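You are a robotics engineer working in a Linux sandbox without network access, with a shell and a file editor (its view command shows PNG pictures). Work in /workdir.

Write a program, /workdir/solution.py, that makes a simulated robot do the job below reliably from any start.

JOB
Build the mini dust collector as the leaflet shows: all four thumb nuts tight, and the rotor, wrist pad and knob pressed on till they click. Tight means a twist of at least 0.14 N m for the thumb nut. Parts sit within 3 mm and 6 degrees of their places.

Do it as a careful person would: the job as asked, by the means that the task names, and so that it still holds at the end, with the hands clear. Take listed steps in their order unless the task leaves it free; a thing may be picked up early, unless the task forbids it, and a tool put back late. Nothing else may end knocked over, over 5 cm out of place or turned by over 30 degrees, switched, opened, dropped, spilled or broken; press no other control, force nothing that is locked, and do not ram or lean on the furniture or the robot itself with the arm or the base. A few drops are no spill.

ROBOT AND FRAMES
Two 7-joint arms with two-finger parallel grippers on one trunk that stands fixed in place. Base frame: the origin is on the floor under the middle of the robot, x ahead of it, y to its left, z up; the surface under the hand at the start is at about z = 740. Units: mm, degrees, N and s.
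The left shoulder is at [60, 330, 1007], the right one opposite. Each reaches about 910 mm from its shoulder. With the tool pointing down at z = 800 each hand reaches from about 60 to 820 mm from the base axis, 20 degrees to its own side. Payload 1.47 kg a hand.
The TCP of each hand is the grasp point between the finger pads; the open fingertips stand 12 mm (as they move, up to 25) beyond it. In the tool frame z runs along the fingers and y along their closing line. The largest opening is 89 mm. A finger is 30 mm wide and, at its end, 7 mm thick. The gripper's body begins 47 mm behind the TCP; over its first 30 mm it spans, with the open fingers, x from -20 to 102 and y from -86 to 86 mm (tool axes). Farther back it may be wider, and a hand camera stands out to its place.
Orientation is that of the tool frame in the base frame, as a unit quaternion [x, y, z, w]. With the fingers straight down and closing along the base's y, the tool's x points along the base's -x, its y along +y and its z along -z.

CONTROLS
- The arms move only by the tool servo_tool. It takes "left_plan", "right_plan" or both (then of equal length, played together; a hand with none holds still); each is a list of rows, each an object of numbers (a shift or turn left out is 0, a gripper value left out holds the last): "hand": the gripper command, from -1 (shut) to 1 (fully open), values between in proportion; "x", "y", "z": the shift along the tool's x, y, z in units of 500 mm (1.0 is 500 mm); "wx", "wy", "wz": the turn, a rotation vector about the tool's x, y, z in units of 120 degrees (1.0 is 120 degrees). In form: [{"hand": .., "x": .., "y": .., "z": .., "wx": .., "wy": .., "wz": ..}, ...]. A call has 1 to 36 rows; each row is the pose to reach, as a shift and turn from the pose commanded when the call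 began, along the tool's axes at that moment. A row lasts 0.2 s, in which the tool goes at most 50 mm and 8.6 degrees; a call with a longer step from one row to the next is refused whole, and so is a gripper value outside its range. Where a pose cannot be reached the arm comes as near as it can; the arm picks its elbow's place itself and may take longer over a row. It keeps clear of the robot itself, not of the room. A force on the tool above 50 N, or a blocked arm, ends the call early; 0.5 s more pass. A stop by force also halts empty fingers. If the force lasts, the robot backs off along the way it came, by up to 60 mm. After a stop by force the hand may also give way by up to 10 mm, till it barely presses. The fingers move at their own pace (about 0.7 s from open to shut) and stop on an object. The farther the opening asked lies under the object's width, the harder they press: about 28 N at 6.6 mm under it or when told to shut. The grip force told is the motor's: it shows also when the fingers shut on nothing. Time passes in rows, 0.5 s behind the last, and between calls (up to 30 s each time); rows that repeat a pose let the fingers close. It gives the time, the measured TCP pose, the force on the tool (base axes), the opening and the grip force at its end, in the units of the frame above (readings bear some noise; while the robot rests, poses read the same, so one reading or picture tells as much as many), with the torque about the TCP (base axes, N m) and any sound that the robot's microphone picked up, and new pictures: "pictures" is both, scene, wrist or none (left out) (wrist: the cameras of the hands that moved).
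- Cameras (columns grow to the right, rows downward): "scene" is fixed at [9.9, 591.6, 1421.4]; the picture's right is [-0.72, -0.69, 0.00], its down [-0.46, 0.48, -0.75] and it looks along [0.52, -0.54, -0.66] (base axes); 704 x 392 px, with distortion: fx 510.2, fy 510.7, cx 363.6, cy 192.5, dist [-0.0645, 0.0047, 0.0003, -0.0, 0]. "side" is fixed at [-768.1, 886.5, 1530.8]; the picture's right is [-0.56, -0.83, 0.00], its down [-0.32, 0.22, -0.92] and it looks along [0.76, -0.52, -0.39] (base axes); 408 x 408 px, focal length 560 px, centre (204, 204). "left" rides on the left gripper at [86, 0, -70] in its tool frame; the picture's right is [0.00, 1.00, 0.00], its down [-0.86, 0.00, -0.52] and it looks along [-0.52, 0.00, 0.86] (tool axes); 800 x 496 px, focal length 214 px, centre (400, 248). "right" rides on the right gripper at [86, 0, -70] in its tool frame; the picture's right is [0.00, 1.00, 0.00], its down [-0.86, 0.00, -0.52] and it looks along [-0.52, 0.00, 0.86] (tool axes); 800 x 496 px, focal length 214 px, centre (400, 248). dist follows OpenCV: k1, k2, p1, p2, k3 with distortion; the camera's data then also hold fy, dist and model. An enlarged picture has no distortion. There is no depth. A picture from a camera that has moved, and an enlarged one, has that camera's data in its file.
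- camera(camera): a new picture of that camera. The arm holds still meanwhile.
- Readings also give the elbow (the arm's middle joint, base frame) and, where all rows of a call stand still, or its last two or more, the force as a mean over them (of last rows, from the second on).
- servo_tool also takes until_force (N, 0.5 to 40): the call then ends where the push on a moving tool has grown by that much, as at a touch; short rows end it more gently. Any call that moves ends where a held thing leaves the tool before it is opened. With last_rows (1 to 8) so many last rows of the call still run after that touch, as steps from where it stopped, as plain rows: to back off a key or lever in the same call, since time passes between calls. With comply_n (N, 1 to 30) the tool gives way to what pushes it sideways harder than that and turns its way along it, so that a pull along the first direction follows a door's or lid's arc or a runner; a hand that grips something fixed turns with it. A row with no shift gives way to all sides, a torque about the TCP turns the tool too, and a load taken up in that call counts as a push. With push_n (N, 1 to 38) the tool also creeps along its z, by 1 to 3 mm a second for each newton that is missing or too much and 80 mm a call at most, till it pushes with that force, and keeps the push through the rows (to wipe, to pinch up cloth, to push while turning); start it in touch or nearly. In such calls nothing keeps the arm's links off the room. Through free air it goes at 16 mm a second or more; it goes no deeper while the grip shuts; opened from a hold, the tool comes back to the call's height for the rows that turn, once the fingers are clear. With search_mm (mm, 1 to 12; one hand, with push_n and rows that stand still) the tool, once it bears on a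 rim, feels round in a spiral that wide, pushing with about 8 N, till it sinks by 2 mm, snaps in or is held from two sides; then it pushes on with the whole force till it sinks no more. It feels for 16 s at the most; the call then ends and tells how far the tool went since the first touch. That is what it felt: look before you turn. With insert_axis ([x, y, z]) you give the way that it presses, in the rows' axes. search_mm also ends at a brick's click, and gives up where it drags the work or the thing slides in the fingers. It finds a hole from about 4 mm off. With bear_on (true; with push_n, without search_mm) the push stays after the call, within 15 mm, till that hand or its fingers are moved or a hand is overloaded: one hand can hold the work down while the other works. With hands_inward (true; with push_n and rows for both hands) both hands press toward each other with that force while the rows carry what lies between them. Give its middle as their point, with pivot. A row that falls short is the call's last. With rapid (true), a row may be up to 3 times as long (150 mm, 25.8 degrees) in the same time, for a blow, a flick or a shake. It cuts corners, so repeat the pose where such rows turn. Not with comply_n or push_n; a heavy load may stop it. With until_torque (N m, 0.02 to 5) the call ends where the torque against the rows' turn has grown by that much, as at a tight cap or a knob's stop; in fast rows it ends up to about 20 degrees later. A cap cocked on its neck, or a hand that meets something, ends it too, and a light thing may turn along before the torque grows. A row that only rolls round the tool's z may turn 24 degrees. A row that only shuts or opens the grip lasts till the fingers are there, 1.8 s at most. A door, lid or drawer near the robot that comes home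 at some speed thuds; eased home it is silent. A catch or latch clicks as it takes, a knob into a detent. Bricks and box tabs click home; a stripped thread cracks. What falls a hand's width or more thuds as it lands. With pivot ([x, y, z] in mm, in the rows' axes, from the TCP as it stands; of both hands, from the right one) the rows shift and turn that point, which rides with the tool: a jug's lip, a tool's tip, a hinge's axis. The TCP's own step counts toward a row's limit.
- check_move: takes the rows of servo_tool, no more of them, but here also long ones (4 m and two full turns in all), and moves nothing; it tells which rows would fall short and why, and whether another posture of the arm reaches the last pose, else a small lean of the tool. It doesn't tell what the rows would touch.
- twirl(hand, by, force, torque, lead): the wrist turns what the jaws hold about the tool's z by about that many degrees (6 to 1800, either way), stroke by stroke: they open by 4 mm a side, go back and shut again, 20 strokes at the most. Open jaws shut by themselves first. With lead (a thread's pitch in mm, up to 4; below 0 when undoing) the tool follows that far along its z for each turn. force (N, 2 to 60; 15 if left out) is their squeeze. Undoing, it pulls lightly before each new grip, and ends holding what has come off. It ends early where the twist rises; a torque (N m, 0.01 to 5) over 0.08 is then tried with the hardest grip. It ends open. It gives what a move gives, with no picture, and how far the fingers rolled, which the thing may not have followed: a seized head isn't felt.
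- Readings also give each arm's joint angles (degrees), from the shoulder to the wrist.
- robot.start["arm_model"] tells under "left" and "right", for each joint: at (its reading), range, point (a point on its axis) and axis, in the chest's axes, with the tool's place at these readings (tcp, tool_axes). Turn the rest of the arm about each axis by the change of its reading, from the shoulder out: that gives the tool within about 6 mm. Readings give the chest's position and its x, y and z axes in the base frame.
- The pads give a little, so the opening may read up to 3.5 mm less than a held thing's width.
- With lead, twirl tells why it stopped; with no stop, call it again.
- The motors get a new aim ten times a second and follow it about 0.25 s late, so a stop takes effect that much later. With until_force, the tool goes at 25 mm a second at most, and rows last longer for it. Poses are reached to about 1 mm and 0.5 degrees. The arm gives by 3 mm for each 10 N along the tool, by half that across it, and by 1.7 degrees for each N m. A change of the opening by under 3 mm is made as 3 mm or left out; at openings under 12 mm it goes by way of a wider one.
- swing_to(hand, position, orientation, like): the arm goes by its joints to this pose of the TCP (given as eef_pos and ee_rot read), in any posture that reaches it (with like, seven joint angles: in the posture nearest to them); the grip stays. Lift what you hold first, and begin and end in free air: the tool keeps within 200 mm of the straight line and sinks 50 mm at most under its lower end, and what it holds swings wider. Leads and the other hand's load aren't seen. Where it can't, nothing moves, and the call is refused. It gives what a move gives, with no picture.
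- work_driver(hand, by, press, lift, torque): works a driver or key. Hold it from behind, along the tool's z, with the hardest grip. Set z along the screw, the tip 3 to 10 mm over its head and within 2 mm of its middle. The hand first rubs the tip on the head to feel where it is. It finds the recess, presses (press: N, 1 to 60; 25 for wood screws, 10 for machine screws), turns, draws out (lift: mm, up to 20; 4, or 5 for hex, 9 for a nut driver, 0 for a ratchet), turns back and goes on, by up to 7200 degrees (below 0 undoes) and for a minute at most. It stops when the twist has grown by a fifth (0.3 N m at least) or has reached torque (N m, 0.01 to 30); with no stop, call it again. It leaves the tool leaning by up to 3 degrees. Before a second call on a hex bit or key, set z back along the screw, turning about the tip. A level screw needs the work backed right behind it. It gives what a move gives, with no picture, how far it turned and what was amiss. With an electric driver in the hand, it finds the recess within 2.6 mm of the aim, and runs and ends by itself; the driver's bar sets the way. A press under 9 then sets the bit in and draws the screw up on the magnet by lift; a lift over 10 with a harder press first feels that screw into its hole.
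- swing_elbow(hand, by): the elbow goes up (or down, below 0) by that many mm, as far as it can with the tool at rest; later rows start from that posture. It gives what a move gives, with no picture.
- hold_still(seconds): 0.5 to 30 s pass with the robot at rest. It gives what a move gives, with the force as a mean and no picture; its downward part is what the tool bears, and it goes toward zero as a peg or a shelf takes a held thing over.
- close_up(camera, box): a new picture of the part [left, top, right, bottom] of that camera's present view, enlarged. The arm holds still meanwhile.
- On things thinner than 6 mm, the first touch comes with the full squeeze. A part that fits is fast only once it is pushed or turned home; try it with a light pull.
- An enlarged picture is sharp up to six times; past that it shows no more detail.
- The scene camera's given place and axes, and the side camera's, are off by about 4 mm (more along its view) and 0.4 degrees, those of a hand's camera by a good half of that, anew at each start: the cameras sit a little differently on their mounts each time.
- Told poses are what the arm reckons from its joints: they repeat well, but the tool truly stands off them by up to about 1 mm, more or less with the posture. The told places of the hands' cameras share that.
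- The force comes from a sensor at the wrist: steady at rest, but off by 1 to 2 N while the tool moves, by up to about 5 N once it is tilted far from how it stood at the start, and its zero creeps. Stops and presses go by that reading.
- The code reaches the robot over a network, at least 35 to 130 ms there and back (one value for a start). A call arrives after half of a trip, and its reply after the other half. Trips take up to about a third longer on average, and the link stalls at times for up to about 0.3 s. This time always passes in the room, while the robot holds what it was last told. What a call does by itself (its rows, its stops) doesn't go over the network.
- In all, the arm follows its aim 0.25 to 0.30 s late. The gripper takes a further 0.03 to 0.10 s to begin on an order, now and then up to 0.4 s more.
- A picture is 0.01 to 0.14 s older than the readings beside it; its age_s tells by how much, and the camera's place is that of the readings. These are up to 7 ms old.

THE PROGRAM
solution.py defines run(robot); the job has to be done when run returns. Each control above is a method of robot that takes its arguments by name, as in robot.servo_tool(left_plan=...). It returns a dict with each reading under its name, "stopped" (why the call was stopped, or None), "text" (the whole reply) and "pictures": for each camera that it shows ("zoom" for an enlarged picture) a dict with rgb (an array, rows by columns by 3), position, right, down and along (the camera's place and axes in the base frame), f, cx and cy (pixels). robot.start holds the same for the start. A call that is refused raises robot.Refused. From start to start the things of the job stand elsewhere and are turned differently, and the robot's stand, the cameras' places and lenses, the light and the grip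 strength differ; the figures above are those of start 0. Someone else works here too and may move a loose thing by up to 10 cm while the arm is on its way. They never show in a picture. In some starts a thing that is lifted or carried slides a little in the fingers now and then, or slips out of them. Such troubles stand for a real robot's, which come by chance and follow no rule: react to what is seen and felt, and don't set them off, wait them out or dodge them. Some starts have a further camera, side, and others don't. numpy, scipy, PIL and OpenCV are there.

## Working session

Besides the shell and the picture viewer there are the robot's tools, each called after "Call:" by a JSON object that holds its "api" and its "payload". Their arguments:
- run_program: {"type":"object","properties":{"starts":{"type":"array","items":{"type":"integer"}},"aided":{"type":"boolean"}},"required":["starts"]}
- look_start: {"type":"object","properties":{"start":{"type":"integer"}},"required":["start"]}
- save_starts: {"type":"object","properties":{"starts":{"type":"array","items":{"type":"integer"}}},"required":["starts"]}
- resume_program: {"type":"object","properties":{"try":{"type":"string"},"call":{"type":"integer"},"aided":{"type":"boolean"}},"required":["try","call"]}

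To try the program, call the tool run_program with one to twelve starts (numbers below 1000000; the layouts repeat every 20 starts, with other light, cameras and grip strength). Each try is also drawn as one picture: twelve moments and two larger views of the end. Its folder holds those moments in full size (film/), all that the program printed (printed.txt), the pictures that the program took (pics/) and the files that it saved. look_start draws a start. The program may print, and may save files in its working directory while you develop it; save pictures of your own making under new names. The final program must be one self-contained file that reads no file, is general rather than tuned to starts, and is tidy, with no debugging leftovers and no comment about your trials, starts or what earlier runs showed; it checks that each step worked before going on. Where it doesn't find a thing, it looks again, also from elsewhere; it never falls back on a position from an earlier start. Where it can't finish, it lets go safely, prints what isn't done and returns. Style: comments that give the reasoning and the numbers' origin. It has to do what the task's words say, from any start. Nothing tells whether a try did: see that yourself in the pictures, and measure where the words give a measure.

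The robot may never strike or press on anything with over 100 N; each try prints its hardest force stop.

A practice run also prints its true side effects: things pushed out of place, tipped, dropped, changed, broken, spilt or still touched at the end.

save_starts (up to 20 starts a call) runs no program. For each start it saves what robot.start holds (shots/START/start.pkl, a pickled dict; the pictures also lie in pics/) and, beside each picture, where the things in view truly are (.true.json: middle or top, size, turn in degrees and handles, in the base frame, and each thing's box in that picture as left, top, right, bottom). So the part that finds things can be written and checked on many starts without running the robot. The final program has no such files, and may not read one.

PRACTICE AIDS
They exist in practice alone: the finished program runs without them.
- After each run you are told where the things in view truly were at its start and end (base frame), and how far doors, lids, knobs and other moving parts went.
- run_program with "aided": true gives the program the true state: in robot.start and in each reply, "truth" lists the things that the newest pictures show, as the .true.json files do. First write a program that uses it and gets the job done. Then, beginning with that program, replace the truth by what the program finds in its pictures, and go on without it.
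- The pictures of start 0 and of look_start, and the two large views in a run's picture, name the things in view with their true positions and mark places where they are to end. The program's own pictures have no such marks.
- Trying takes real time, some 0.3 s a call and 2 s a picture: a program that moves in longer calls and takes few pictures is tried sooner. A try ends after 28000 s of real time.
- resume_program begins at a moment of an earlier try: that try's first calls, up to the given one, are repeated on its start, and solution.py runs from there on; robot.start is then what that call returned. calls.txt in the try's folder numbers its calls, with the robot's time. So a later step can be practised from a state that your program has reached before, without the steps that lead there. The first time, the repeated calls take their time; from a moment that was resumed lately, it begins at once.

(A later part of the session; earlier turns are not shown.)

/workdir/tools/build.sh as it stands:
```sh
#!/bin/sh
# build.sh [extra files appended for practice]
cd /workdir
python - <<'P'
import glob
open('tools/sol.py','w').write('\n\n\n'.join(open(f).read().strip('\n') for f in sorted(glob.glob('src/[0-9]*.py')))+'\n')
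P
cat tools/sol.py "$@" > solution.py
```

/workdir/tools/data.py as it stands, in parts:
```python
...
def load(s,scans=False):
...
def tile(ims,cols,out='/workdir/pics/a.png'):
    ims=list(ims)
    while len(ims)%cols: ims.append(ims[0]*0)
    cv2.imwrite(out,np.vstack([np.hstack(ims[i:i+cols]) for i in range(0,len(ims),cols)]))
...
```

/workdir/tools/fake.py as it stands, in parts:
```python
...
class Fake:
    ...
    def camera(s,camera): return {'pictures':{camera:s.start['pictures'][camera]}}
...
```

Call:
{"api": "run_program", "payload": {"starts": [260,261,262,263,267,268,273,274,275,277,278,279]}}

```text
start 260: the program ran to its end; ended at 1382 s after 725 calls; force stops 0; side effects: none; picture: runs/020_start260/film.png
truly, at the start (base frame, mm): collector base middle [613.0, 6.0, 767.0], turned -80.0 degrees; rubber damper middle [444.0, 369.0, 752.0], turned 126.0 degrees; rubber damper middle [478.0, 325.0, 752.0], turned 125.0 degrees; rubber damper middle [502.0, 359.0, 752.0], turned -90.0 degrees; rubber damper middle [425.0, 333.0, 746.0], turned 169.0 degrees; fan frame middle [635.0, 195.0, 756.0], turned -87.0 degrees; collector cover middle [585.0, -168.0, 780.0], turned -90.0 degrees; pleated filter middle [441.0, -397.0, 752.0], turned 5.0 degrees; grille middle [667.0, -397.0, 754.0], turned 122.0 degrees; thumb nut middle [546.0, 359.0, 754.0], turned -90.0 degrees; thumb nut middle [552.0, 297.0, 754.0], turned 31.0 degrees; thumb nut middle [590.0, 359.0, 754.0], turned -90.0 degrees; thumb nut middle [592.0, 290.0, 754.0], turned -90.0 degrees; fan rotor middle [506.0, 187.0, 760.0], turned -87.0 degrees; wrist pad middle [662.0, 380.0, 754.0], turned -174.0 degrees; speed knob middle [627.0, 335.0, 754.0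], turned -90.0 degrees
truly, at the end (base frame, mm): collector base middle [587.0, 34.0, 767.0], turned -80.0 degrees; rubber damper middle [560.0, 71.0, 758.0], turned 52.0 degrees; rubber damper middle [642.0, 84.0, 758.0], turned -161.0 degrees; rubber damper middle [575.0, -10.0, 758.0], turned -151.0 degrees; rubber damper middle [655.0, 4.0, 758.0], turned 134.0 degrees; fan frame middle [608.0, 37.0, 774.0], turned -80.0 degrees; collector cover middle [586.0, 34.0, 789.0], turned -80.0 degrees; pleated filter middle [609.0, 38.0, 810.0], turned 100.0 degrees; grille middle [608.0, 37.0, 825.0], turned 99.0 degrees; thumb nut middle [561.0, 71.0, 792.0], turned -107.0 degrees; thumb nut middle [642.0, 85.0, 792.0], turned 18.0 degrees; thumb nut middle [656.0, 4.0, 792.0], turned -177.0 degrees; thumb nut middle [575.0, -10.0, 792.0], turned -134.0 degrees; fan rotor middle [609.0, 37.0, 782.0], turned -106.0 degrees; wrist pad middle [520.0, 42.0, 829.0], turned 100.0 degrees; speed knob middle [531.0, -24.0, 828.0], turned -36.0 degrees
fan frame: the frame is no longer where it was
The dust collector is built.

start 261: the program ran to its end; ended at 1409 s after 745 calls; force stops 0; side effects: none; picture: runs/020_start261/film.png
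truly, at the start (base frame, mm): collector base middle [515.0, 11.0, 767.0], turned -88.0 degrees; rubber damper middle [338.0, 384.0, 752.0], turned 28.0 degrees; rubber damper middle [370.0, 346.0, 752.0], turned -107.0 degrees; rubber damper middle [388.0, 397.0, 749.0], turned -104.0 degrees; rubber damper middle [406.0, 293.0, 752.0], turned 11.0 degrees; fan frame middle [531.0, 187.0, 756.0], turned 89.0 degrees; collector cover middle [447.0, -192.0, 780.0], turned -90.0 degrees; pleated filter middle [317.0, -407.0, 752.0], turned -180.0 degrees; grille middle [497.0, -391.0, 754.0], turned -119.0 degrees; thumb nut middle [446.0, 359.0, 754.0], turned -90.0 degrees; thumb nut middle [446.0, 311.0, 754.0], turned -90.0 degrees; thumb nut middle [490.0, 359.0, 754.0], turned -90.0 degrees; thumb nut middle [490.0, 311.0, 754.0], turned -90.0 degrees; fan rotor middle [392.0, 196.0, 760.0], turned -90.0 degrees; wrist pad middle [564.0, 335.0, 754.0], turned -90.0 degrees; speed knob middle [527.0, 335.0, 754.0], turned -90.0 degrees
truly, at the end (base frame, mm): collector base middle [510.0, 12.0, 767.0], turned -88.0 degrees; rubber damper middle [493.0, -31.0, 758.0], turned 3.0 degrees; rubber damper middle [572.0, 55.0, 758.0], turned -79.0 degrees; rubber damper middle [575.0, -28.0, 758.0], turned 23.0 degrees; rubber damper middle [490.0, 51.0, 758.0], turned -38.0 degrees; fan frame middle [532.0, 12.0, 774.0], turned -178.0 degrees; collector cover middle [511.0, 12.0, 789.0], turned -88.0 degrees; pleated filter middle [533.0, 13.0, 810.0], turned -88.0 degrees; grille middle [533.0, 12.0, 825.0], turned -88.0 degrees; thumb nut middle [572.0, 55.0, 792.0], turned -85.0 degrees; thumb nut middle [493.0, -30.0, 792.0], turned -114.0 degrees; thumb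 nut middle [490.0, 52.0, 792.0], turned -109.0 degrees; thumb nut middle [575.0, -27.0, 792.0], turned -145.0 degrees; fan rotor middle [532.0, 11.0, 782.0], turned -175.0 degrees; wrist pad middle [446.0, 28.0, 829.0], turned -88.0 degrees; speed knob middle [448.0, -38.0, 828.0], turned -133.0 degrees
damper 4: the damper is no longer where it was
The dust collector is built.

start 262: the program ran to its end; ended at 1375 s after 752 calls; force stops 0; side effects: none; picture: runs/020_start262/film.png
truly, at the start (base frame, mm): collector base middle [642.0, -137.0, 767.0], turned -92.0 degrees; rubber damper middle [502.0, 189.0, 752.0], turned -180.0 degrees; rubber damper middle [550.0, 246.0, 749.0], turned -75.0 degrees; rubber damper middle [552.0, 209.0, 752.0], turned -90.0 degrees; rubber damper middle [552.0, 161.0, 752.0], turned -90.0 degrees; fan frame middle [670.0, 39.0, 756.0], turned -86.0 degrees; collector cover middle [560.0, -316.0, 780.0], turned -98.0 degrees; pleated filter middle [491.0, -569.0, 752.0], turned 57.0 degrees; grille middle [690.0, -567.0, 753.0], turned -134.0 degrees; thumb nut middle [596.0, 209.0, 754.0], turned -90.0 degrees; thumb nut middle [596.0, 161.0, 754.0], turned -90.0 degrees; thumb nut middle [640.0, 209.0, 754.0], turned -90.0 degrees; thumb nut middle [640.0, 161.0, 754.0], turned -90.0 degrees; fan rotor middle [541.0, 31.0, 760.0], turned -86.0 degrees; wrist pad middle [714.0, 185.0, 754.0], turned -90.0 degrees; speed knob middle [677.0, 185.0, 754.0], turned -90.0 degrees
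truly, at the end (base frame, mm): collector base middle [534.0, -118.0, 767.0], turned -93.0 degrees; rubber damper middle [517.0, -76.0, 758.0], turned -109.0 degrees; rubber damper middle [595.0, -163.0, 758.0], turned 147.0 degrees; rubber damper middle [512.0, -158.0, 758.0], turned -83.0 degrees; rubber damper middle [600.0, -80.0, 758.0], turned -80.0 degrees; fan frame middle [557.0, -120.0, 774.0], turned -4.0 degrees; collector cover middle [534.0, -118.0, 789.0], turned -94.0 degrees; pleated filter middle [557.0, -119.0, 810.0], turned 86.0 degrees; grille middle [556.0, -119.0, 825.0], turned -94.0 degrees; thumb nut middle [600.0, -81.0, 792.0], turned -89.0 degrees; thumb nut middle [518.0, -76.0, 792.0], turned -118.0 degrees; thumb nut middle [513.0, -158.0, 792.0], turned -89.0 degrees; thumb nut middle [595.0, -163.0, 792.0], turned -44.0 degrees; fan rotor middle [557.0, -121.0, 782.0], turned -172.0 degrees; wrist pad middle [471.0, -95.0, 829.0], turned -94.0 degrees; speed knob middle [467.0, -160.0, 828.0], turned -148.0 degrees
The dust collector is built.

start 263: the program ran to its end; ended at 1740 s after 891 calls; force stops 0; side effects: none; picture: runs/020_start263/film.png
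truly, at the start (base frame, mm): collector base middle [597.0, -133.0, 767.0], turned -93.0 degrees; rubber damper middle [440.0, 144.0, 752.0], turned -139.0 degrees; rubber damper middle [454.0, 178.0, 752.0], turned 12.0 degrees; rubber damper middle [481.0, 250.0, 746.0], turned -149.0 degrees; rubber damper middle [432.0, 248.0, 747.0], turned -146.0 degrees; fan frame middle [570.0, 57.0, 756.0], turned -9.0 degrees; collector cover middle [602.0, -304.0, 780.0], turned 89.0 degrees; pleated filter middle [487.0, -563.0, 752.0], turned 129.0 degrees; grille middle [622.0, -463.0, 754.0], turned 102.0 degrees; thumb nut middle [546.0, 209.0, 754.0], turned -90.0 degrees; thumb nut middle [546.0, 161.0, 754.0], turned -90.0 degrees; thumb nut middle [590.0, 209.0, 754.0], turned -90.0 degrees; thumb nut middle [590.0, 161.0, 754.0], turned -90.0 degrees; fan rotor middle [456.0, 41.0, 760.0], turned -93.0 degrees; wrist pad middle [690.0, 219.0, 754.0], turned 163.0 degrees; speed knob middle [574.0, 251.0, 751.0], turned 2.0 degrees
truly, at the end (base frame, mm): collector base middle [481.0, -116.0, 767.0], turned -93.0 degrees; rubber damper middle [546.0, -78.0, 758.0], turned 164.0 degrees; rubber damper middle [465.0, -74.0, 758.0], turned -120.0 degrees; rubber damper middle [459.0, -156.0, 758.0], turned 80.0 degrees; rubber damper middle [541.0, -160.0, 758.0], turned -176.0 degrees; fan frame middle [504.0, -116.0, 774.0], turned -3.0 degrees; collector cover middle [481.0, -116.0, 789.0], turned -93.0 degrees; pleated filter middle [504.0, -117.0, 810.0], turned 87.0 degrees; grille middle [504.0, -117.0, 825.0], turned 87.0 degrees; thumb nut middle [464.0, -73.0, 792.0], turned 165.0 degrees; thumb nut middle [542.0, -160.0, 792.0], turned 165.0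 degrees; thumb nut middle [460.0, -156.0, 792.0], turned -176.0 degrees; thumb nut middle [546.0, -78.0, 792.0], turned -81.0 degrees; fan rotor middle [503.0, -117.0, 782.0], turned 164.0 degrees; wrist pad middle [418.0, -93.0, 829.0], turned 87.0 degrees; speed knob middle [415.0, -159.0, 828.0], turned -134.0 degrees
fan frame: the left arm was stopped: stopped in row 18 (left hand): the held thing left the tool; the commanded pose is now the measured one
fan frame: the frame is not seen in the fingers
The dust collector is built.

start 267: the program ran to its end; ended at 1334 s after 720 calls; force stops 0; side effects: none; picture: runs/020_start267/film.png
truly, at the start (base frame, mm): collector base middle [551.0, -109.0, 767.0], turned -89.0 degrees; rubber damper middle [438.0, 171.0, 749.0], turned -83.0 degrees; rubber damper middle [450.0, 284.0, 752.0], turned 126.0 degrees; rubber damper middle [435.0, 243.0, 752.0], turned -55.0 degrees; rubber damper middle [541.0, 172.0, 746.0], turned 50.0 degrees; fan frame middle [596.0, 43.0, 756.0], turned -82.0 degrees; collector cover middle [509.0, -276.0, 780.0], turned -83.0 degrees; pleated filter middle [435.0, -448.0, 752.0], turned -91.0 degrees; grille middle [614.0, -498.0, 754.0], turned 125.0 degrees; thumb nut middle [496.0, 259.0, 754.0], turned -90.0 degrees; thumb nut middle [496.0, 211.0, 754.0], turned -90.0 degrees; thumb nut middle [540.0, 259.0, 754.0], turned -90.0 degrees; thumb nut middle [540.0, 211.0, 754.0], turned -90.0 degrees; fan rotor middle [434.0, 66.0, 760.0], turned -85.0 degrees; wrist pad middle [583.0, 271.0, 754.0], turned -91.0 degrees; speed knob middle [403.0, 298.0, 752.0], turned 109.0 degrees
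truly, at the end (base frame, mm): collector base middle [492.0, -93.0, 767.0], turned -89.0 degrees; rubber damper middle [555.0, -134.0, 758.0], turned -9.0 degrees; rubber damper middle [555.0, -52.0, 758.0], turned 82.0 degrees; rubber damper middle [473.0, -52.0, 758.0], turned -53.0 degrees; rubber damper middle [473.0, -135.0, 758.0], turned 117.0 degrees; fan frame middle [514.0, -93.0, 774.0], turned -90.0 degrees; collector cover middle [492.0, -94.0, 789.0], turned -89.0 degrees; pleated filter middle [515.0, -93.0, 810.0], turned -90.0 degrees; grille middle [515.0, -93.0, 825.0], turned 91.0 degrees; thumb nut middle [473.0, -52.0, 792.0], turned -106.0 degrees; thumb nut middle [555.0, -52.0, 792.0], turned -119.0 degrees; thumb nut middle [556.0, -134.0, 792.0], turned -140.0 degrees; thumb nut middle [473.0, -135.0, 792.0], turned 129.0 degrees; fan rotor middle [514.0, -94.0, 782.0], turned -160.0 degrees; wrist pad middle [428.0, -76.0, 829.0], turned -89.0 degrees; speed knob middle [429.0, -142.0, 828.0], turned -24.0 degrees
The dust collector is built.

start 268: the program ran to its end; ended at 1540 s after 794 calls; force stops 0; side effects: none; picture: runs/020_start268/film.png
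truly, at the start (base frame, mm): collector base middle [633.0, -85.0, 767.0], turned -98.0 degrees; rubber damper middle [428.0, 299.0, 747.0], turned -142.0 degrees; rubber damper middle [425.0, 216.0, 747.0], turned -90.0 degrees; rubber damper middle [470.0, 228.0, 752.0], turned 149.0 degrees; rubber damper middle [481.0, 185.0, 752.0], turned -104.0 degrees; fan frame middle [642.0, 94.0, 756.0], turned 121.0 degrees; collector cover middle [577.0, -267.0, 780.0], turned -86.0 degrees; pleated filter middle [446.0, -512.0, 752.0], turned -9.0 degrees; grille middle [606.0, -514.0, 754.0], turned -56.0 degrees; thumb nut middle [546.0, 259.0, 754.0], turned -90.0 degrees; thumb nut middle [522.0, 172.0, 749.0], turned 0.0 degrees; thumb nut middle [590.0, 259.0, 754.0], turned -90.0 degrees; thumb nut middle [590.0, 211.0, 754.0], turned -90.0 degrees; fan rotor middle [493.0, 80.0, 760.0], turned -90.0 degrees; wrist pad middle [663.0, 296.0, 753.0], turned 179.0 degrees; speed knob middle [634.0, 191.0, 754.0], turned -22.0 degrees
truly, at the end (base frame, mm): collector base middle [516.0, -74.0, 767.0], turned -99.0 degrees; rubber damper middle [490.0, -112.0, 758.0], turned 144.0 degrees; rubber damper middle [572.0, -124.0, 758.0], turned 135.0 degrees; rubber damper middle [585.0, -43.0, 758.0], turned -151.0 degrees; rubber damper middle [503.0, -30.0, 758.0], turned -59.0 degrees; fan frame middle [538.0, -77.0, 774.0], turned 82.0 degrees; collector cover middle [516.0, -74.0, 789.0], turned -99.0 degrees; pleated filter middle [538.0, -78.0, 810.0], turned -99.0 degrees; grille middle [538.0, -77.0, 825.0], turned -98.0 degrees; thumb nut middle [585.0, -43.0, 792.0], turned -93.0 degrees; thumb nut middle [572.0, -125.0, 792.0], turned -141.0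 degrees; thumb nut middle [491.0, -112.0, 792.0], turned -114.0 degrees; thumb nut middle [503.0, -30.0, 792.0], turned -169.0 degrees; fan rotor middle [539.0, -78.0, 782.0], turned -136.0 degrees; wrist pad middle [455.0, -46.0, 829.0], turned 81.0 degrees; speed knob middle [445.0, -111.0, 828.0], turned -147.0 degrees
damper 4: the damper is no longer where it was
The dust collector is built.

start 273: the program ran to its end; ended at 1606 s after 861 calls; force stops 0; side effects: none; picture: runs/020_start273/film.png
truly, at the start (base frame, mm): collector base middle [665.0, 26.0, 767.0], turned -88.0 degrees; rubber damper middle [493.0, 284.0, 752.0], turned 101.0 degrees; rubber damper middle [492.0, 328.0, 752.0], turned -8.0 degrees; rubber damper middle [503.0, 387.0, 752.0], turned 43.0 degrees; rubber damper middle [714.0, 333.0, 752.0], turned 144.0 degrees; fan frame middle [683.0, 188.0, 756.0], turned -88.0 degrees; collector cover middle [635.0, -168.0, 780.0], turned -90.0 degrees; pleated filter middle [533.0, -402.0, 752.0], turned -169.0 degrees; grille middle [729.0, -415.0, 754.0], turned -170.0 degrees; thumb nut middle [596.0, 346.0, 754.0], turned 14.0 degrees; thumb nut middle [594.0, 300.0, 754.0], turned -178.0 degrees; thumb nut middle [640.0, 386.0, 754.0], turned -39.0 degrees; thumb nut middle [640.0, 311.0, 754.0], turned -90.0 degrees; fan rotor middle [554.0, 184.0, 760.0], turned -88.0 degrees; wrist pad middle [713.0, 394.0, 754.0], turned -27.0 degrees; speed knob middle [677.0, 335.0, 754.0], turned -90.0 degrees
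truly, at the end (base frame, mm): collector base middle [588.0, 44.0, 767.0], turned -88.0 degrees; rubber damper middle [566.0, 85.0, 758.0], turned 110.0 degrees; rubber damper middle [649.0, 87.0, 758.0], turned 7.0 degrees; rubber damper middle [570.0, 2.0, 758.0], turned 8.0 degrees; rubber damper middle [652.0, 5.0, 758.0], turned 107.0 degrees; fan frame middle [610.0, 44.0, 774.0], turned -89.0 degrees; collector cover middle [588.0, 43.0, 789.0], turned -88.0 degrees; pleated filter middle [610.0, 45.0, 810.0], turned 92.0 degrees; grille middle [610.0, 43.0, 825.0], turned -88.0 degrees; thumb nut middle [652.0, 4.0, 792.0], turned -139.0 degrees; thumb nut middle [649.0, 87.0, 792.0], turned 96.0 degrees; thumb nut middle [570.0, 2.0, 792.0], turned -59.0 degrees; thumb nut middle [567.0, 84.0, 792.0], turned -142.0 degrees; fan rotor middle [610.0, 43.0, 782.0], turned -156.0 degrees; wrist pad middle [523.0, 60.0, 829.0], turned -88.0 degrees; speed knob middle [525.0, -6.0, 828.0], turned -170.0 degrees
thumb nut 1: the left arm was stopped: stopped in row 11 (left hand): the held thing left the tool; the commanded pose is now the measured one
thumb nut 4: the left arm was stopped: stopped in row 6 (left hand): the held thing left the tool; the commanded pose is now the measured one
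thumb nut 4: no nut is where one was seen
The dust collector is built.

start 274: the program ran to its end; ended at 1374 s after 770 calls; force stops 0; side effects: none; picture: runs/020_start274/film.png
truly, at the start (base frame, mm): collector base middle [551.0, -53.0, 767.0], turned -86.0 degrees; rubber damper middle [436.0, 231.0, 752.0], turned -5.0 degrees; rubber damper middle [397.0, 254.0, 752.0], turned 118.0 degrees; rubber damper middle [406.0, 354.0, 747.0], turned 2.0 degrees; rubber damper middle [575.0, 321.0, 752.0], turned 144.0 degrees; fan frame middle [579.0, 117.0, 756.0], turned -86.0 degrees; collector cover middle [535.0, -218.0, 780.0], turned -90.0 degrees; pleated filter middle [441.0, -465.0, 752.0], turned -75.0 degrees; grille middle [625.0, -436.0, 754.0], turned 167.0 degrees; thumb nut middle [500.0, 356.0, 751.0], turned 5.0 degrees; thumb nut middle [480.0, 269.0, 754.0], turned 53.0 degrees; thumb nut middle [540.0, 309.0, 754.0], turned -90.0 degrees; thumb nut middle [540.0, 261.0, 754.0], turned -90.0 degrees; fan rotor middle [450.0, 108.0, 760.0], turned -86.0 degrees; wrist pad middle [614.0, 285.0, 754.0], turned -90.0 degrees; speed knob middle [577.0, 285.0, 754.0], turned -90.0 degrees
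truly, at the end (base frame, mm): collector base middle [532.0, -39.0, 767.0], turned -86.0 degrees; rubber damper middle [592.0, 6.0, 758.0], turned 22.0 degrees; rubber damper middle [510.0, 0.0, 758.0], turned 133.0 degrees; rubber damper middle [598.0, -76.0, 758.0], turned -49.0 degrees; rubber damper middle [516.0, -81.0, 758.0], turned 103.0 degrees; fan frame middle [554.0, -38.0, 774.0], turned 4.0 degrees; collector cover middle [532.0, -39.0, 789.0], turned -86.0 degrees; pleated filter middle [554.0, -37.0, 810.0], turned -86.0 degrees; grille middle [554.0, -37.0, 825.0], turned 94.0 degrees; thumb nut middle [598.0, -76.0, 792.0], turned -36.0 degrees; thumb nut middle [510.0, 1.0, 792.0], turned -82.0 degrees; thumb nut middle [593.0, 6.0, 792.0], turned -66.0 degrees; thumb nut middle [515.0, -81.0, 792.0], turned -139.0 degrees; fan rotor middle [554.0, -39.0, 782.0], turned 166.0 degrees; wrist pad middle [467.0, -24.0, 829.0], turned -86.0 degrees; speed knob middle [471.0, -90.0, 828.0], turned -133.0 degrees
The dust collector is built.

start 275: the program ran to its end; ended at 1615 s after 858 calls; force stops 0; side effects: none; picture: runs/020_start275/film.png
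truly, at the start (base frame, mm): collector base middle [549.0, -130.0, 767.0], turned -87.0 degrees; rubber damper middle [415.0, 235.0, 752.0], turned 157.0 degrees; rubber damper middle [408.0, 192.0, 752.0], turned 171.0 degrees; rubber damper middle [452.0, 209.0, 752.0], turned -90.0 degrees; rubber damper middle [397.0, 139.0, 752.0], turned 131.0 degrees; fan frame middle [586.0, 32.0, 756.0], turned -88.0 degrees; collector cover middle [478.0, -307.0, 780.0], turned -89.0 degrees; pleated filter middle [422.0, -529.0, 752.0], turned 162.0 degrees; grille middle [591.0, -529.0, 754.0], turned 159.0 degrees; thumb nut middle [496.0, 209.0, 754.0], turned -90.0 degrees; thumb nut middle [496.0, 161.0, 754.0], turned -90.0 degrees; thumb nut middle [540.0, 209.0, 754.0], turned -90.0 degrees; thumb nut middle [538.0, 146.0, 754.0], turned 21.0 degrees; fan rotor middle [456.0, 29.0, 760.0], turned -88.0 degrees; wrist pad middle [634.0, 174.0, 754.0], turned 81.0 degrees; speed knob middle [577.0, 185.0, 754.0], turned -90.0 degrees
truly, at the end (base frame, mm): collector base middle [473.0, -113.0, 767.0], turned -88.0 degrees; rubber damper middle [455.0, -155.0, 758.0], turned 75.0 degrees; rubber damper middle [452.0, -72.0, 758.0], turned 94.0 degrees; rubber damper middle [534.0, -69.0, 758.0], turned -165.0 degrees; rubber damper middle [537.0, -152.0, 758.0], turned 70.0 degrees; fan frame middle [495.0, -113.0, 774.0], turned 2.0 degrees; collector cover middle [472.0, -113.0, 789.0], turned -88.0 degrees; pleated filter middle [495.0, -111.0, 810.0], turned 92.0 degrees; grille middle [494.0, -112.0, 825.0], turned 92.0 degrees; thumb nut middle [455.0, -155.0, 792.0], turned 161.0 degrees; thumb nut middle [535.0, -70.0, 792.0], turned -87.0 degrees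; thumb nut middle [537.0, -152.0, 792.0], turned -68.0 degrees; thumb nut middle [452.0, -72.0, 792.0], turned 22.0 degrees; fan rotor middle [496.0, -113.0, 782.0], turned -145.0 degrees; wrist pad middle [408.0, -96.0, 829.0], turned 92.0 degrees; speed knob middle [410.0, -162.0, 828.0], turned 133.0 degrees
base: the base met something on its way
thumb nut 2: the nut is no longer where it was
thumb nut 2: the left arm was stopped: stopped in row 5 (left hand): the held thing left the tool; the commanded pose is now the measured one
grille: the right arm was stopped: stopped in row 13 (right hand): the held thing left the tool; the commanded pose is now the measured one
The dust collector is built.

start 277: the program ran to its end; ended at 1640 s after 867 calls; force stops 0; side effects: vac knob on the floor; picture: runs/020_start277/film.png
truly, at the start (base frame, mm): collector base middle [722.0, -30.0, 767.0], turned -92.0 degrees; rubber damper middle [608.0, 310.0, 752.0], turned -55.0 degrees; rubber damper middle [539.0, 241.0, 752.0], turned -76.0 degrees; rubber damper middle [593.0, 217.0, 747.0], turned -173.0 degrees; rubber damper middle [573.0, 262.0, 752.0], turned 54.0 degrees; fan frame middle [722.0, 130.0, 756.0], turned -90.0 degrees; collector cover middle [670.0, -216.0, 780.0], turned -83.0 degrees; pleated filter middle [559.0, -460.0, 752.0], turned -14.0 degrees; grille middle [734.0, -423.0, 754.0], turned 69.0 degrees; thumb nut middle [646.0, 309.0, 754.0], turned -90.0 degrees; thumb nut middle [646.0, 261.0, 754.0], turned -90.0 degrees; thumb nut middle [682.0, 315.0, 754.0], turned 5.0 degrees; thumb nut middle [690.0, 261.0, 754.0], turned -90.0 degrees; fan rotor middle [593.0, 130.0, 760.0], turned -90.0 degrees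; wrist pad middle [777.0, 342.0, 754.0], turned 99.0 degrees; speed knob middle [720.0, 348.0, 752.0], turned 94.0 degrees
truly, at the end (base frame, mm): collector base middle [573.0, -16.0, 767.0], turned -93.0 degrees; rubber damper middle [638.0, 21.0, 758.0], turned -67.0 degrees; rubber damper middle [555.0, 26.0, 758.0], turned 178.0 degrees; rubber damper middle [633.0, -60.0, 758.0], turned 3.0 degrees; rubber damper middle [551.0, -56.0, 758.0], turned 9.0 degrees; fan frame middle [595.0, -18.0, 774.0], turned -3.0 degrees; collector cover middle [573.0, -17.0, 789.0], turned -93.0 degrees; pleated filter middle [594.0, -17.0, 810.0], turned -93.0 degrees; grille middle [595.0, -17.0, 825.0], turned 88.0 degrees; thumb nut middle [638.0, 22.0, 792.0], turned -178.0 degrees; thumb nut middle [552.0, -57.0, 792.0], turned -145.0 degrees; thumb nut middle [556.0, 26.0, 792.0], turned -31.0 degrees; thumb nut middle [634.0, -61.0, 792.0], turned -151.0 degrees; fan rotor middle [595.0, -18.0, 782.0], turned -120.0 degrees; wrist pad middle [777.0, 342.0, 754.0], turned 99.0 degrees; speed knob middle [266.0, -25.0, 12.0], turned -31.0 degrees
filter: the right arm was stopped: stopped in row 19 (right hand): the held thing left the tool; the commanded pose is now the measured one
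grille: the right arm was stopped: stopped in row 20 (right hand): the held thing left the tool; the commanded pose is now the measured one
knob: the left arm was stopped: stopped in row 5 (left hand): the held thing left the tool; the commanded pose is now the measured one
knob: the knob is out of reach
knob: the knob is out of reach
knob: the knob is out of reach
knob: the knob is no longer where it was
knob: the knob is out of reach
knob: the knob is out of reach
knob: the knob is out of reach
knob: the knob is out of reach
knob: the knob is out of reach
Giving up: 10 attempts at the knob failed.
Not done: knob, wrist pad

start 278: the program ran to its end; ended at 1425 s after 796 calls; force stops 0; side effects: none; picture: runs/020_start278/film.png
truly, at the start (base frame, mm): collector base middle [553.0, 6.0, 767.0], turned -93.0 degrees; rubber damper middle [392.0, 289.0, 752.0], turned -30.0 degrees; rubber damper middle [430.0, 268.0, 747.0], turned 174.0 degrees; rubber damper middle [462.0, 399.0, 746.0], turned 151.0 degrees; rubber damper middle [537.0, 271.0, 746.0], turned 5.0 degrees; fan frame middle [596.0, 156.0, 756.0], turned 104.0 degrees; collector cover middle [533.0, -160.0, 780.0], turned -90.0 degrees; pleated filter middle [412.0, -383.0, 752.0], turned -8.0 degrees; grille middle [571.0, -365.0, 754.0], turned 171.0 degrees; thumb nut middle [496.0, 359.0, 754.0], turned -90.0 degrees; thumb nut middle [496.0, 311.0, 754.0], turned -90.0 degrees; thumb nut middle [540.0, 359.0, 754.0], turned -90.0 degrees; thumb nut middle [540.0, 311.0, 754.0], turned -90.0 degrees; fan rotor middle [443.0, 180.0, 760.0], turned -90.0 degrees; wrist pad middle [614.0, 335.0, 754.0], turned -90.0 degrees; speed knob middle [577.0, 335.0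, 754.0], turned -90.0 degrees
truly, at the end (base frame, mm): collector base middle [553.0, 7.0, 767.0], turned -94.0 degrees; rubber damper middle [537.0, 50.0, 758.0], turned -98.0 degrees; rubber damper middle [612.0, -39.0, 758.0], turned 168.0 degrees; rubber damper middle [619.0, 43.0, 758.0], turned 36.0 degrees; rubber damper middle [531.0, -33.0, 758.0], turned 31.0 degrees; fan frame middle [575.0, 5.0, 774.0], turned 86.0 degrees; collector cover middle [553.0, 6.0, 789.0], turned -94.0 degrees; pleated filter middle [575.0, 5.0, 810.0], turned -94.0 degrees; grille middle [575.0, 6.0, 825.0], turned 86.0 degrees; thumb nut middle [531.0, -33.0, 792.0], turned -120.0 degrees; thumb nut middle [619.0, 43.0, 792.0], turned 107.0 degrees; thumb nut middle [613.0, -39.0, 792.0], turned 111.0 degrees; thumb nut middle [536.0, 49.0, 792.0], turned -171.0 degrees; fan rotor middle [575.0, 4.0, 782.0], turned -166.0 degrees; wrist pad middle [490.0, 30.0, 829.0], turned -94.0 degrees; speed knob middle [486.0, -36.0, 828.0], turned -122.0 degrees
damper 1: the damper is no longer where it was
The dust collector is built.

start 279: the program ran to its end; ended at 1627 s after 899 calls; force stops 0; side effects: none; picture: runs/020_start279/film.png
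truly, at the start (base frame, mm): collector base middle [507.0, -144.0, 767.0], turned -99.0 degrees; rubber damper middle [360.0, 256.0, 747.0], turned -178.0 degrees; rubber damper middle [320.0, 179.0, 747.0], turned -86.0 degrees; rubber damper middle [328.0, 147.0, 749.0], turned 16.0 degrees; rubber damper middle [475.0, 123.0, 749.0], turned -179.0 degrees; fan frame middle [522.0, 30.0, 756.0], turned -90.0 degrees; collector cover middle [439.0, -315.0, 780.0], turned -90.0 degrees; pleated filter middle [353.0, -483.0, 752.0], turned 12.0 degrees; grille middle [566.0, -528.0, 754.0], turned 110.0 degrees; thumb nut middle [446.0, 209.0, 754.0], turned -90.0 degrees; thumb nut middle [446.0, 161.0, 754.0], turned -90.0 degrees; thumb nut middle [490.0, 209.0, 754.0], turned -90.0 degrees; thumb nut middle [490.0, 161.0, 754.0], turned -90.0 degrees; fan rotor middle [393.0, 30.0, 760.0], turned -90.0 degrees; wrist pad middle [564.0, 185.0, 754.0], turned -90.0 degrees; speed knob middle [527.0, 185.0, 754.0], turned -90.0 degrees
truly, at the end (base frame, mm): collector base middle [460.0, -127.0, 767.0], turned -99.0 degrees; rubber damper middle [434.0, -164.0, 758.0], turned 100.0 degrees; rubber damper middle [516.0, -178.0, 758.0], turned -13.0 degrees; rubber damper middle [529.0, -96.0, 758.0], turned 42.0 degrees; rubber damper middle [448.0, -83.0, 758.0], turned -100.0 degrees; fan frame middle [482.0, -131.0, 774.0], turned -99.0 degrees; collector cover middle [460.0, -127.0, 789.0], turned -99.0 degrees; pleated filter middle [482.0, -130.0, 810.0], turned 81.0 degrees; grille middle [482.0, -130.0, 825.0], turned 81.0 degrees; thumb nut middle [435.0, -164.0, 792.0], turned -117.0 degrees; thumb nut middle [529.0, -96.0, 792.0], turned -56.0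 degrees; thumb nut middle [516.0, -178.0, 792.0], turned -95.0 degrees; thumb nut middle [448.0, -83.0, 792.0], turned -172.0 degrees; fan rotor middle [483.0, -131.0, 782.0], turned -126.0 degrees; wrist pad middle [400.0, -98.0, 829.0], turned -99.0 degrees; speed knob middle [389.0, -163.0, 828.0], turned -148.0 degrees
damper 3: the fingers did not close on the damper
The dust collector is built.
```

```bash
cd /workdir; ls runs/020_start277 runs/020_start277/film; wc -l runs/020_start277/calls.txt; sed -n 1,6p runs/020_start277/calls.txt | cut -c1-250; grep -n -i "left the tool" runs/020_start277/calls.txt | cut -c1-250; ls runs/020_start277/pics | wc -l;  ls runs/020_start277/pics | tail -4
```

```text
runs/020_start277:
calls.txt
film
film.png
pics
printed.txt
solution.py

runs/020_start277/film:
00_0s.png
01_70s.png
02_111s.png
03_174s.png
04_269s.png
05_382s.png
06_585s.png
07_760s.png
08_940s.png
09_1161s.png
10_1361s.png
11_1640s.png
867 runs/020_start277/calls.txt
1 4.8 s servo_tool
2 9.3 s servo_tool
3 11.0 s servo_tool
4 15.8 s servo_tool
5 20.4 s servo_tool
6 22.1 s servo_tool
436
925_left.json
925_left.png
927_left.json
927_left.png
```

```bash
cd /workdir && awk 'NR>665 && NR<760 {printf "%s:%s:%s ",$1,$2,substr($4,1,3)}' runs/020_start277/calls.txt; echo; ls runs/020_start277/pics/*.png | xargs -n1 basename | sort -n | tail -80 | tr '\n' ' ' | sed 's/.png//g'; cat runs/020_start277/pics/925_left.json | tr -d ' \n' | cut -c1-400
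```

```text
666:1254.3:cam 667:1256.4:ser 668:1256.5:cam 669:1258.7:ser 670:1258.8:cam 671:1270.8:ser 672:1274.0:ser 673:1275.1:swi 674:1280.0:ser 675:1281.6:ser 676:1281.7:clo 677:1283.5:ser 678:1283.6:clo 679:1285.8:ser 680:1285.9:clo 681:1287.9:ser 682:1288.0:clo 683:1291.9:ser 684:1295.3:ser 685:1295.4:clo 686:1296.7:ser 687:1297.9:ser 688:1299.9:ser 689:1301.9:ser 690:1306.0:ser 691:1306.1:clo 692:1306.4:clo 693:1307.6:ser 694:1308.8:ser 695:1310.9:ser 696:1312.1:ser 697:1312.2:clo 698:1314.0:ser 699:1316.1:ser 700:1316.2:clo 701:1318.3:ser 702:1318.5:clo 703:1323.5:ser 704:1326.5:ser 705:1331.2:ser 706:1332.0:ser 707:1332.2:clo 708:1334.0:ser 709:1334.0:clo 710:1339.0:ser 711:1339.0:clo 712:1341.1:ser 713:1341.2:clo 714:1345.6:ser 715:1348.8:ser 716:1348.9:clo 717:1350.2:ser 718:1352.8:ser 719:1354.6:ser 720:1359.6:ser 721:1361.0:ser 722:1365.7:ser 723:1365.8:cam 724:1367.9:ser 725:1368.1:cam 726:1370.2:ser 727:1370.3:cam 728:1374.2:ser 729:1377.3:ser 730:1377.4:cam 731:1379.6:ser 732:1379.7:cam 733:1381.9:ser 734:1382.0:cam 735:1387.9:ser 736:1388.0:cam 737:1390.2:ser 738:1390.3:cam 739:1392.5:ser 740:1392.6:cam 741:1395.9:ser 742:1397.0:swi 743:1399.2:ser 744:1399.3:cam 745:1401.6:ser 746:1401.7:cam 747:1404.0:ser 748:1404.0:cam 749:1411.6:ser 750:1413.6:ser 751:1413.6:cam 752:1415.7:ser 753:1415.8:cam 754:1417.8:ser 755:1417.9:cam 756:1422.6:ser 757:1425.8:ser 758:1427.0:swi 759:1431.7:ser 
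703_zoom 706_zoom 714_right 716_right 718_right 724_left 726_left 728_left 734_zoom 736_zoom 738_zoom 740_zoom 744_zoom 750_zoom 751_zoom 756_zoom 759_zoom 761_zoom 766_zoom 768_zoom 770_zoom 772_zoom 775_zoom 783_left 785_left 787_left 790_right 792_right 794_right 796_right 798_right 800_right 804_left 806_left 808_left 811_left 813_left 815_left 822_right 824_right 826_right 829_right 831_right 833_right 837_left 839_left 841_left 844_zoom 846_zoom 849_zoom 851_right 853_right 855_right 858_left 860_left 862_left 866_left 868_left 870_left 876_right 878_right 880_right 883_right 885_right 887_right 891_left 893_left 895_left 897_left 899_left 901_left 905_right 907_right 909_right 913_right 915_right 917_right 923_left 925_left 927_left {"position":[540.6,104.6,1102.0],"right":[-1.0,-0.0015,-0.004],"down":[-0.0034,0.8573,0.5147],"along":[0.0027,0.5147,-0.8573],"f":213.7,"cx":400.0,"cy":248.0,"age_s":0.044}
```

```bash
cd /workdir && export PYTHONPATH=$PYTHONPATH:tools && python - <<'E'
from data import *
import json
d='runs/020_start277/pics/';ims=[]
for n in('768_zoom','775_zoom','787_left','794_right'):
    im=cv2.imread(d+n+'.png');ims.append(cv2.resize(im,(720,446)));print(n,json.load(open(d+n+'.json')))
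tile(ims,2)
E
cat > src/ex7.py <<'E'


def run(robot):
    r = robot.start
    print(r["time_s"], r["stopped"], [r["left_" + k] for k in ("eef_pos", "ee_rot", "finger_gap", "grip_force")], r.get("heard"))
    for k in range(8):
        t = robot.camera(camera="left")
        print(t.get("time_s"), [(x["centre"], x["tilt"]) for x in t.get("truth", []) if "knob" in x["name"]])
        print(robot.hold_still(seconds=0.5).get("heard"), end=" ")
E
sh tools/build.sh src/ex7.py
```

```text
768_zoom {'position': [798.0, 341.1, 919.6], 'right': [0.644, -0.765, 0.002], 'down': [-0.6578, -0.5523, 0.5122], 'along': [-0.3907, -0.3312, -0.8589], 'f': 598.8, 'cx': 608.8, 'cy': 389.5, 'age_s': 0.022}
775_zoom {'position': [720.9, 303.5, 893.1], 'right': [-0.9996, -0.0269, 0.0014], 'down': [-0.0263, 0.9868, 0.16], 'along': [-0.0057, 0.1599, -0.9871], 'f': 1276.9, 'cx': 423.9, 'cy': 59.8, 'age_s': 0.042}
787_left {'position': [520.5, 75.9, 1101.6], 'right': [1.0, -0.0015, -0.0026], 'down': [-0.0, -0.8531, 0.5218], 'along': [-0.003, -0.5218, -0.853], 'f': 213.7, 'cx': 400.0, 'cy': 248.0, 'age_s': 0.027}
794_right {'position': [519.8, -195.7, 1102.7], 'right': [-1.0, -0.001, -0.0055], 'down': [-0.0036, 0.8547, 0.5191], 'along': [0.0042, 0.5191, -0.8547], 'f': 213.7, 'cx': 400.0, 'cy': 248.0, 'age_s': 0.035}
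```

Call:
{"api": "resume_program", "payload": {"try": "020_start277", "call": 721, "aided": true}}

```text
start 277: the program ran to its end; ended at 1370 s after 16 calls; force stops 0; side effects: vac knob on the floor; picture: runs/021_start277/film.png
truly, at the start (base frame, mm): collector base middle [722.0, -30.0, 767.0], turned -92.0 degrees; rubber damper middle [608.0, 310.0, 752.0], turned -55.0 degrees; rubber damper middle [539.0, 241.0, 752.0], turned -76.0 degrees; rubber damper middle [593.0, 217.0, 747.0], turned -173.0 degrees; rubber damper middle [573.0, 262.0, 752.0], turned 54.0 degrees; fan frame middle [722.0, 130.0, 756.0], turned -90.0 degrees; collector cover middle [670.0, -216.0, 780.0], turned -83.0 degrees; pleated filter middle [559.0, -460.0, 752.0], turned -14.0 degrees; grille middle [734.0, -423.0, 754.0], turned 69.0 degrees; thumb nut middle [646.0, 309.0, 754.0], turned -90.0 degrees; thumb nut middle [646.0, 261.0, 754.0], turned -90.0 degrees; thumb nut middle [682.0, 315.0, 754.0], turned 5.0 degrees; thumb nut middle [690.0, 261.0, 754.0], turned -90.0 degrees; fan rotor middle [593.0, 130.0, 760.0], turned -90.0 degrees; wrist pad middle [777.0, 342.0, 754.0], turned 99.0 degrees; speed knob middle [720.0, 348.0, 752.0], turned 94.0 degrees
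truly, at the end (base frame, mm): collector base middle [573.0, -16.0, 767.0], turned -93.0 degrees; rubber damper middle [638.0, 21.0, 758.0], turned -67.0 degrees; rubber damper middle [555.0, 26.0, 758.0], turned 178.0 degrees; rubber damper middle [633.0, -60.0, 758.0], turned 3.0 degrees; rubber damper middle [551.0, -56.0, 758.0], turned 9.0 degrees; fan frame middle [595.0, -18.0, 774.0], turned -3.0 degrees; collector cover middle [573.0, -17.0, 789.0], turned -93.0 degrees; pleated filter middle [594.0, -17.0, 810.0], turned -93.0 degrees; grille middle [595.0, -17.0, 825.0], turned 88.0 degrees; thumb nut middle [638.0, 22.0, 792.0], turned -178.0 degrees; thumb nut middle [552.0, -57.0, 792.0], turned -145.0 degrees; thumb nut middle [556.0, 26.0, 792.0], turned -31.0 degrees; thumb nut middle [634.0, -61.0, 792.0], turned -151.0 degrees; fan rotor middle [595.0, -18.0, 782.0], turned -120.0 degrees; wrist pad middle [777.0, 342.0, 754.0], turned 99.0 degrees; speed knob middle [241.0, -10.0, 12.0], turned 161.0 degrees
1361.0 stopped in row 5 (left hand): the held thing left the tool; the commanded pose is now the measured one [[546.1, 122.6, 808.2], [0.915, -0.405, -0.001, -0.002], 0.0, 23.0] None
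None [([484.0, 140.0, 752.0], 90)]
thud, thud None [([275.0, 17.0, 17.0], 41)]
None None [([241.0, -10.0, 12.0], 90)]
None None [([241.0, -10.0, 12.0], 90)]
None None [([241.0, -10.0, 12.0], 90)]
None None [([241.0, -10.0, 12.0], 90)]
None None [([241.0, -10.0, 12.0], 90)]
None None [([241.0, -10.0, 12.0], 90)]
None
```

```bash
cd /workdir && sh tools/build.sh && cmp solution.py bak/clean_020.py && echo same; wc solution.py src/[0-9]*.py
```

```text
same
  2116  13047 101923 solution.py
    24    152    873 src/00_head.py
    78    218   1871 src/10_geom.py
   205   1398  10227 src/20_shapes.py
   210   1273  10422 src/30_vision.py
   231   1384  11155 src/40_arm.py
    91    387   3412 src/50_scene.py
   268   1960  14967 src/55_find.py
   113    737   5398 src/60_motion.py
   350   2439  17382 src/70_plan.py
   546   3099  26216 src/80_build.py
  4232  26094 203846 total
```

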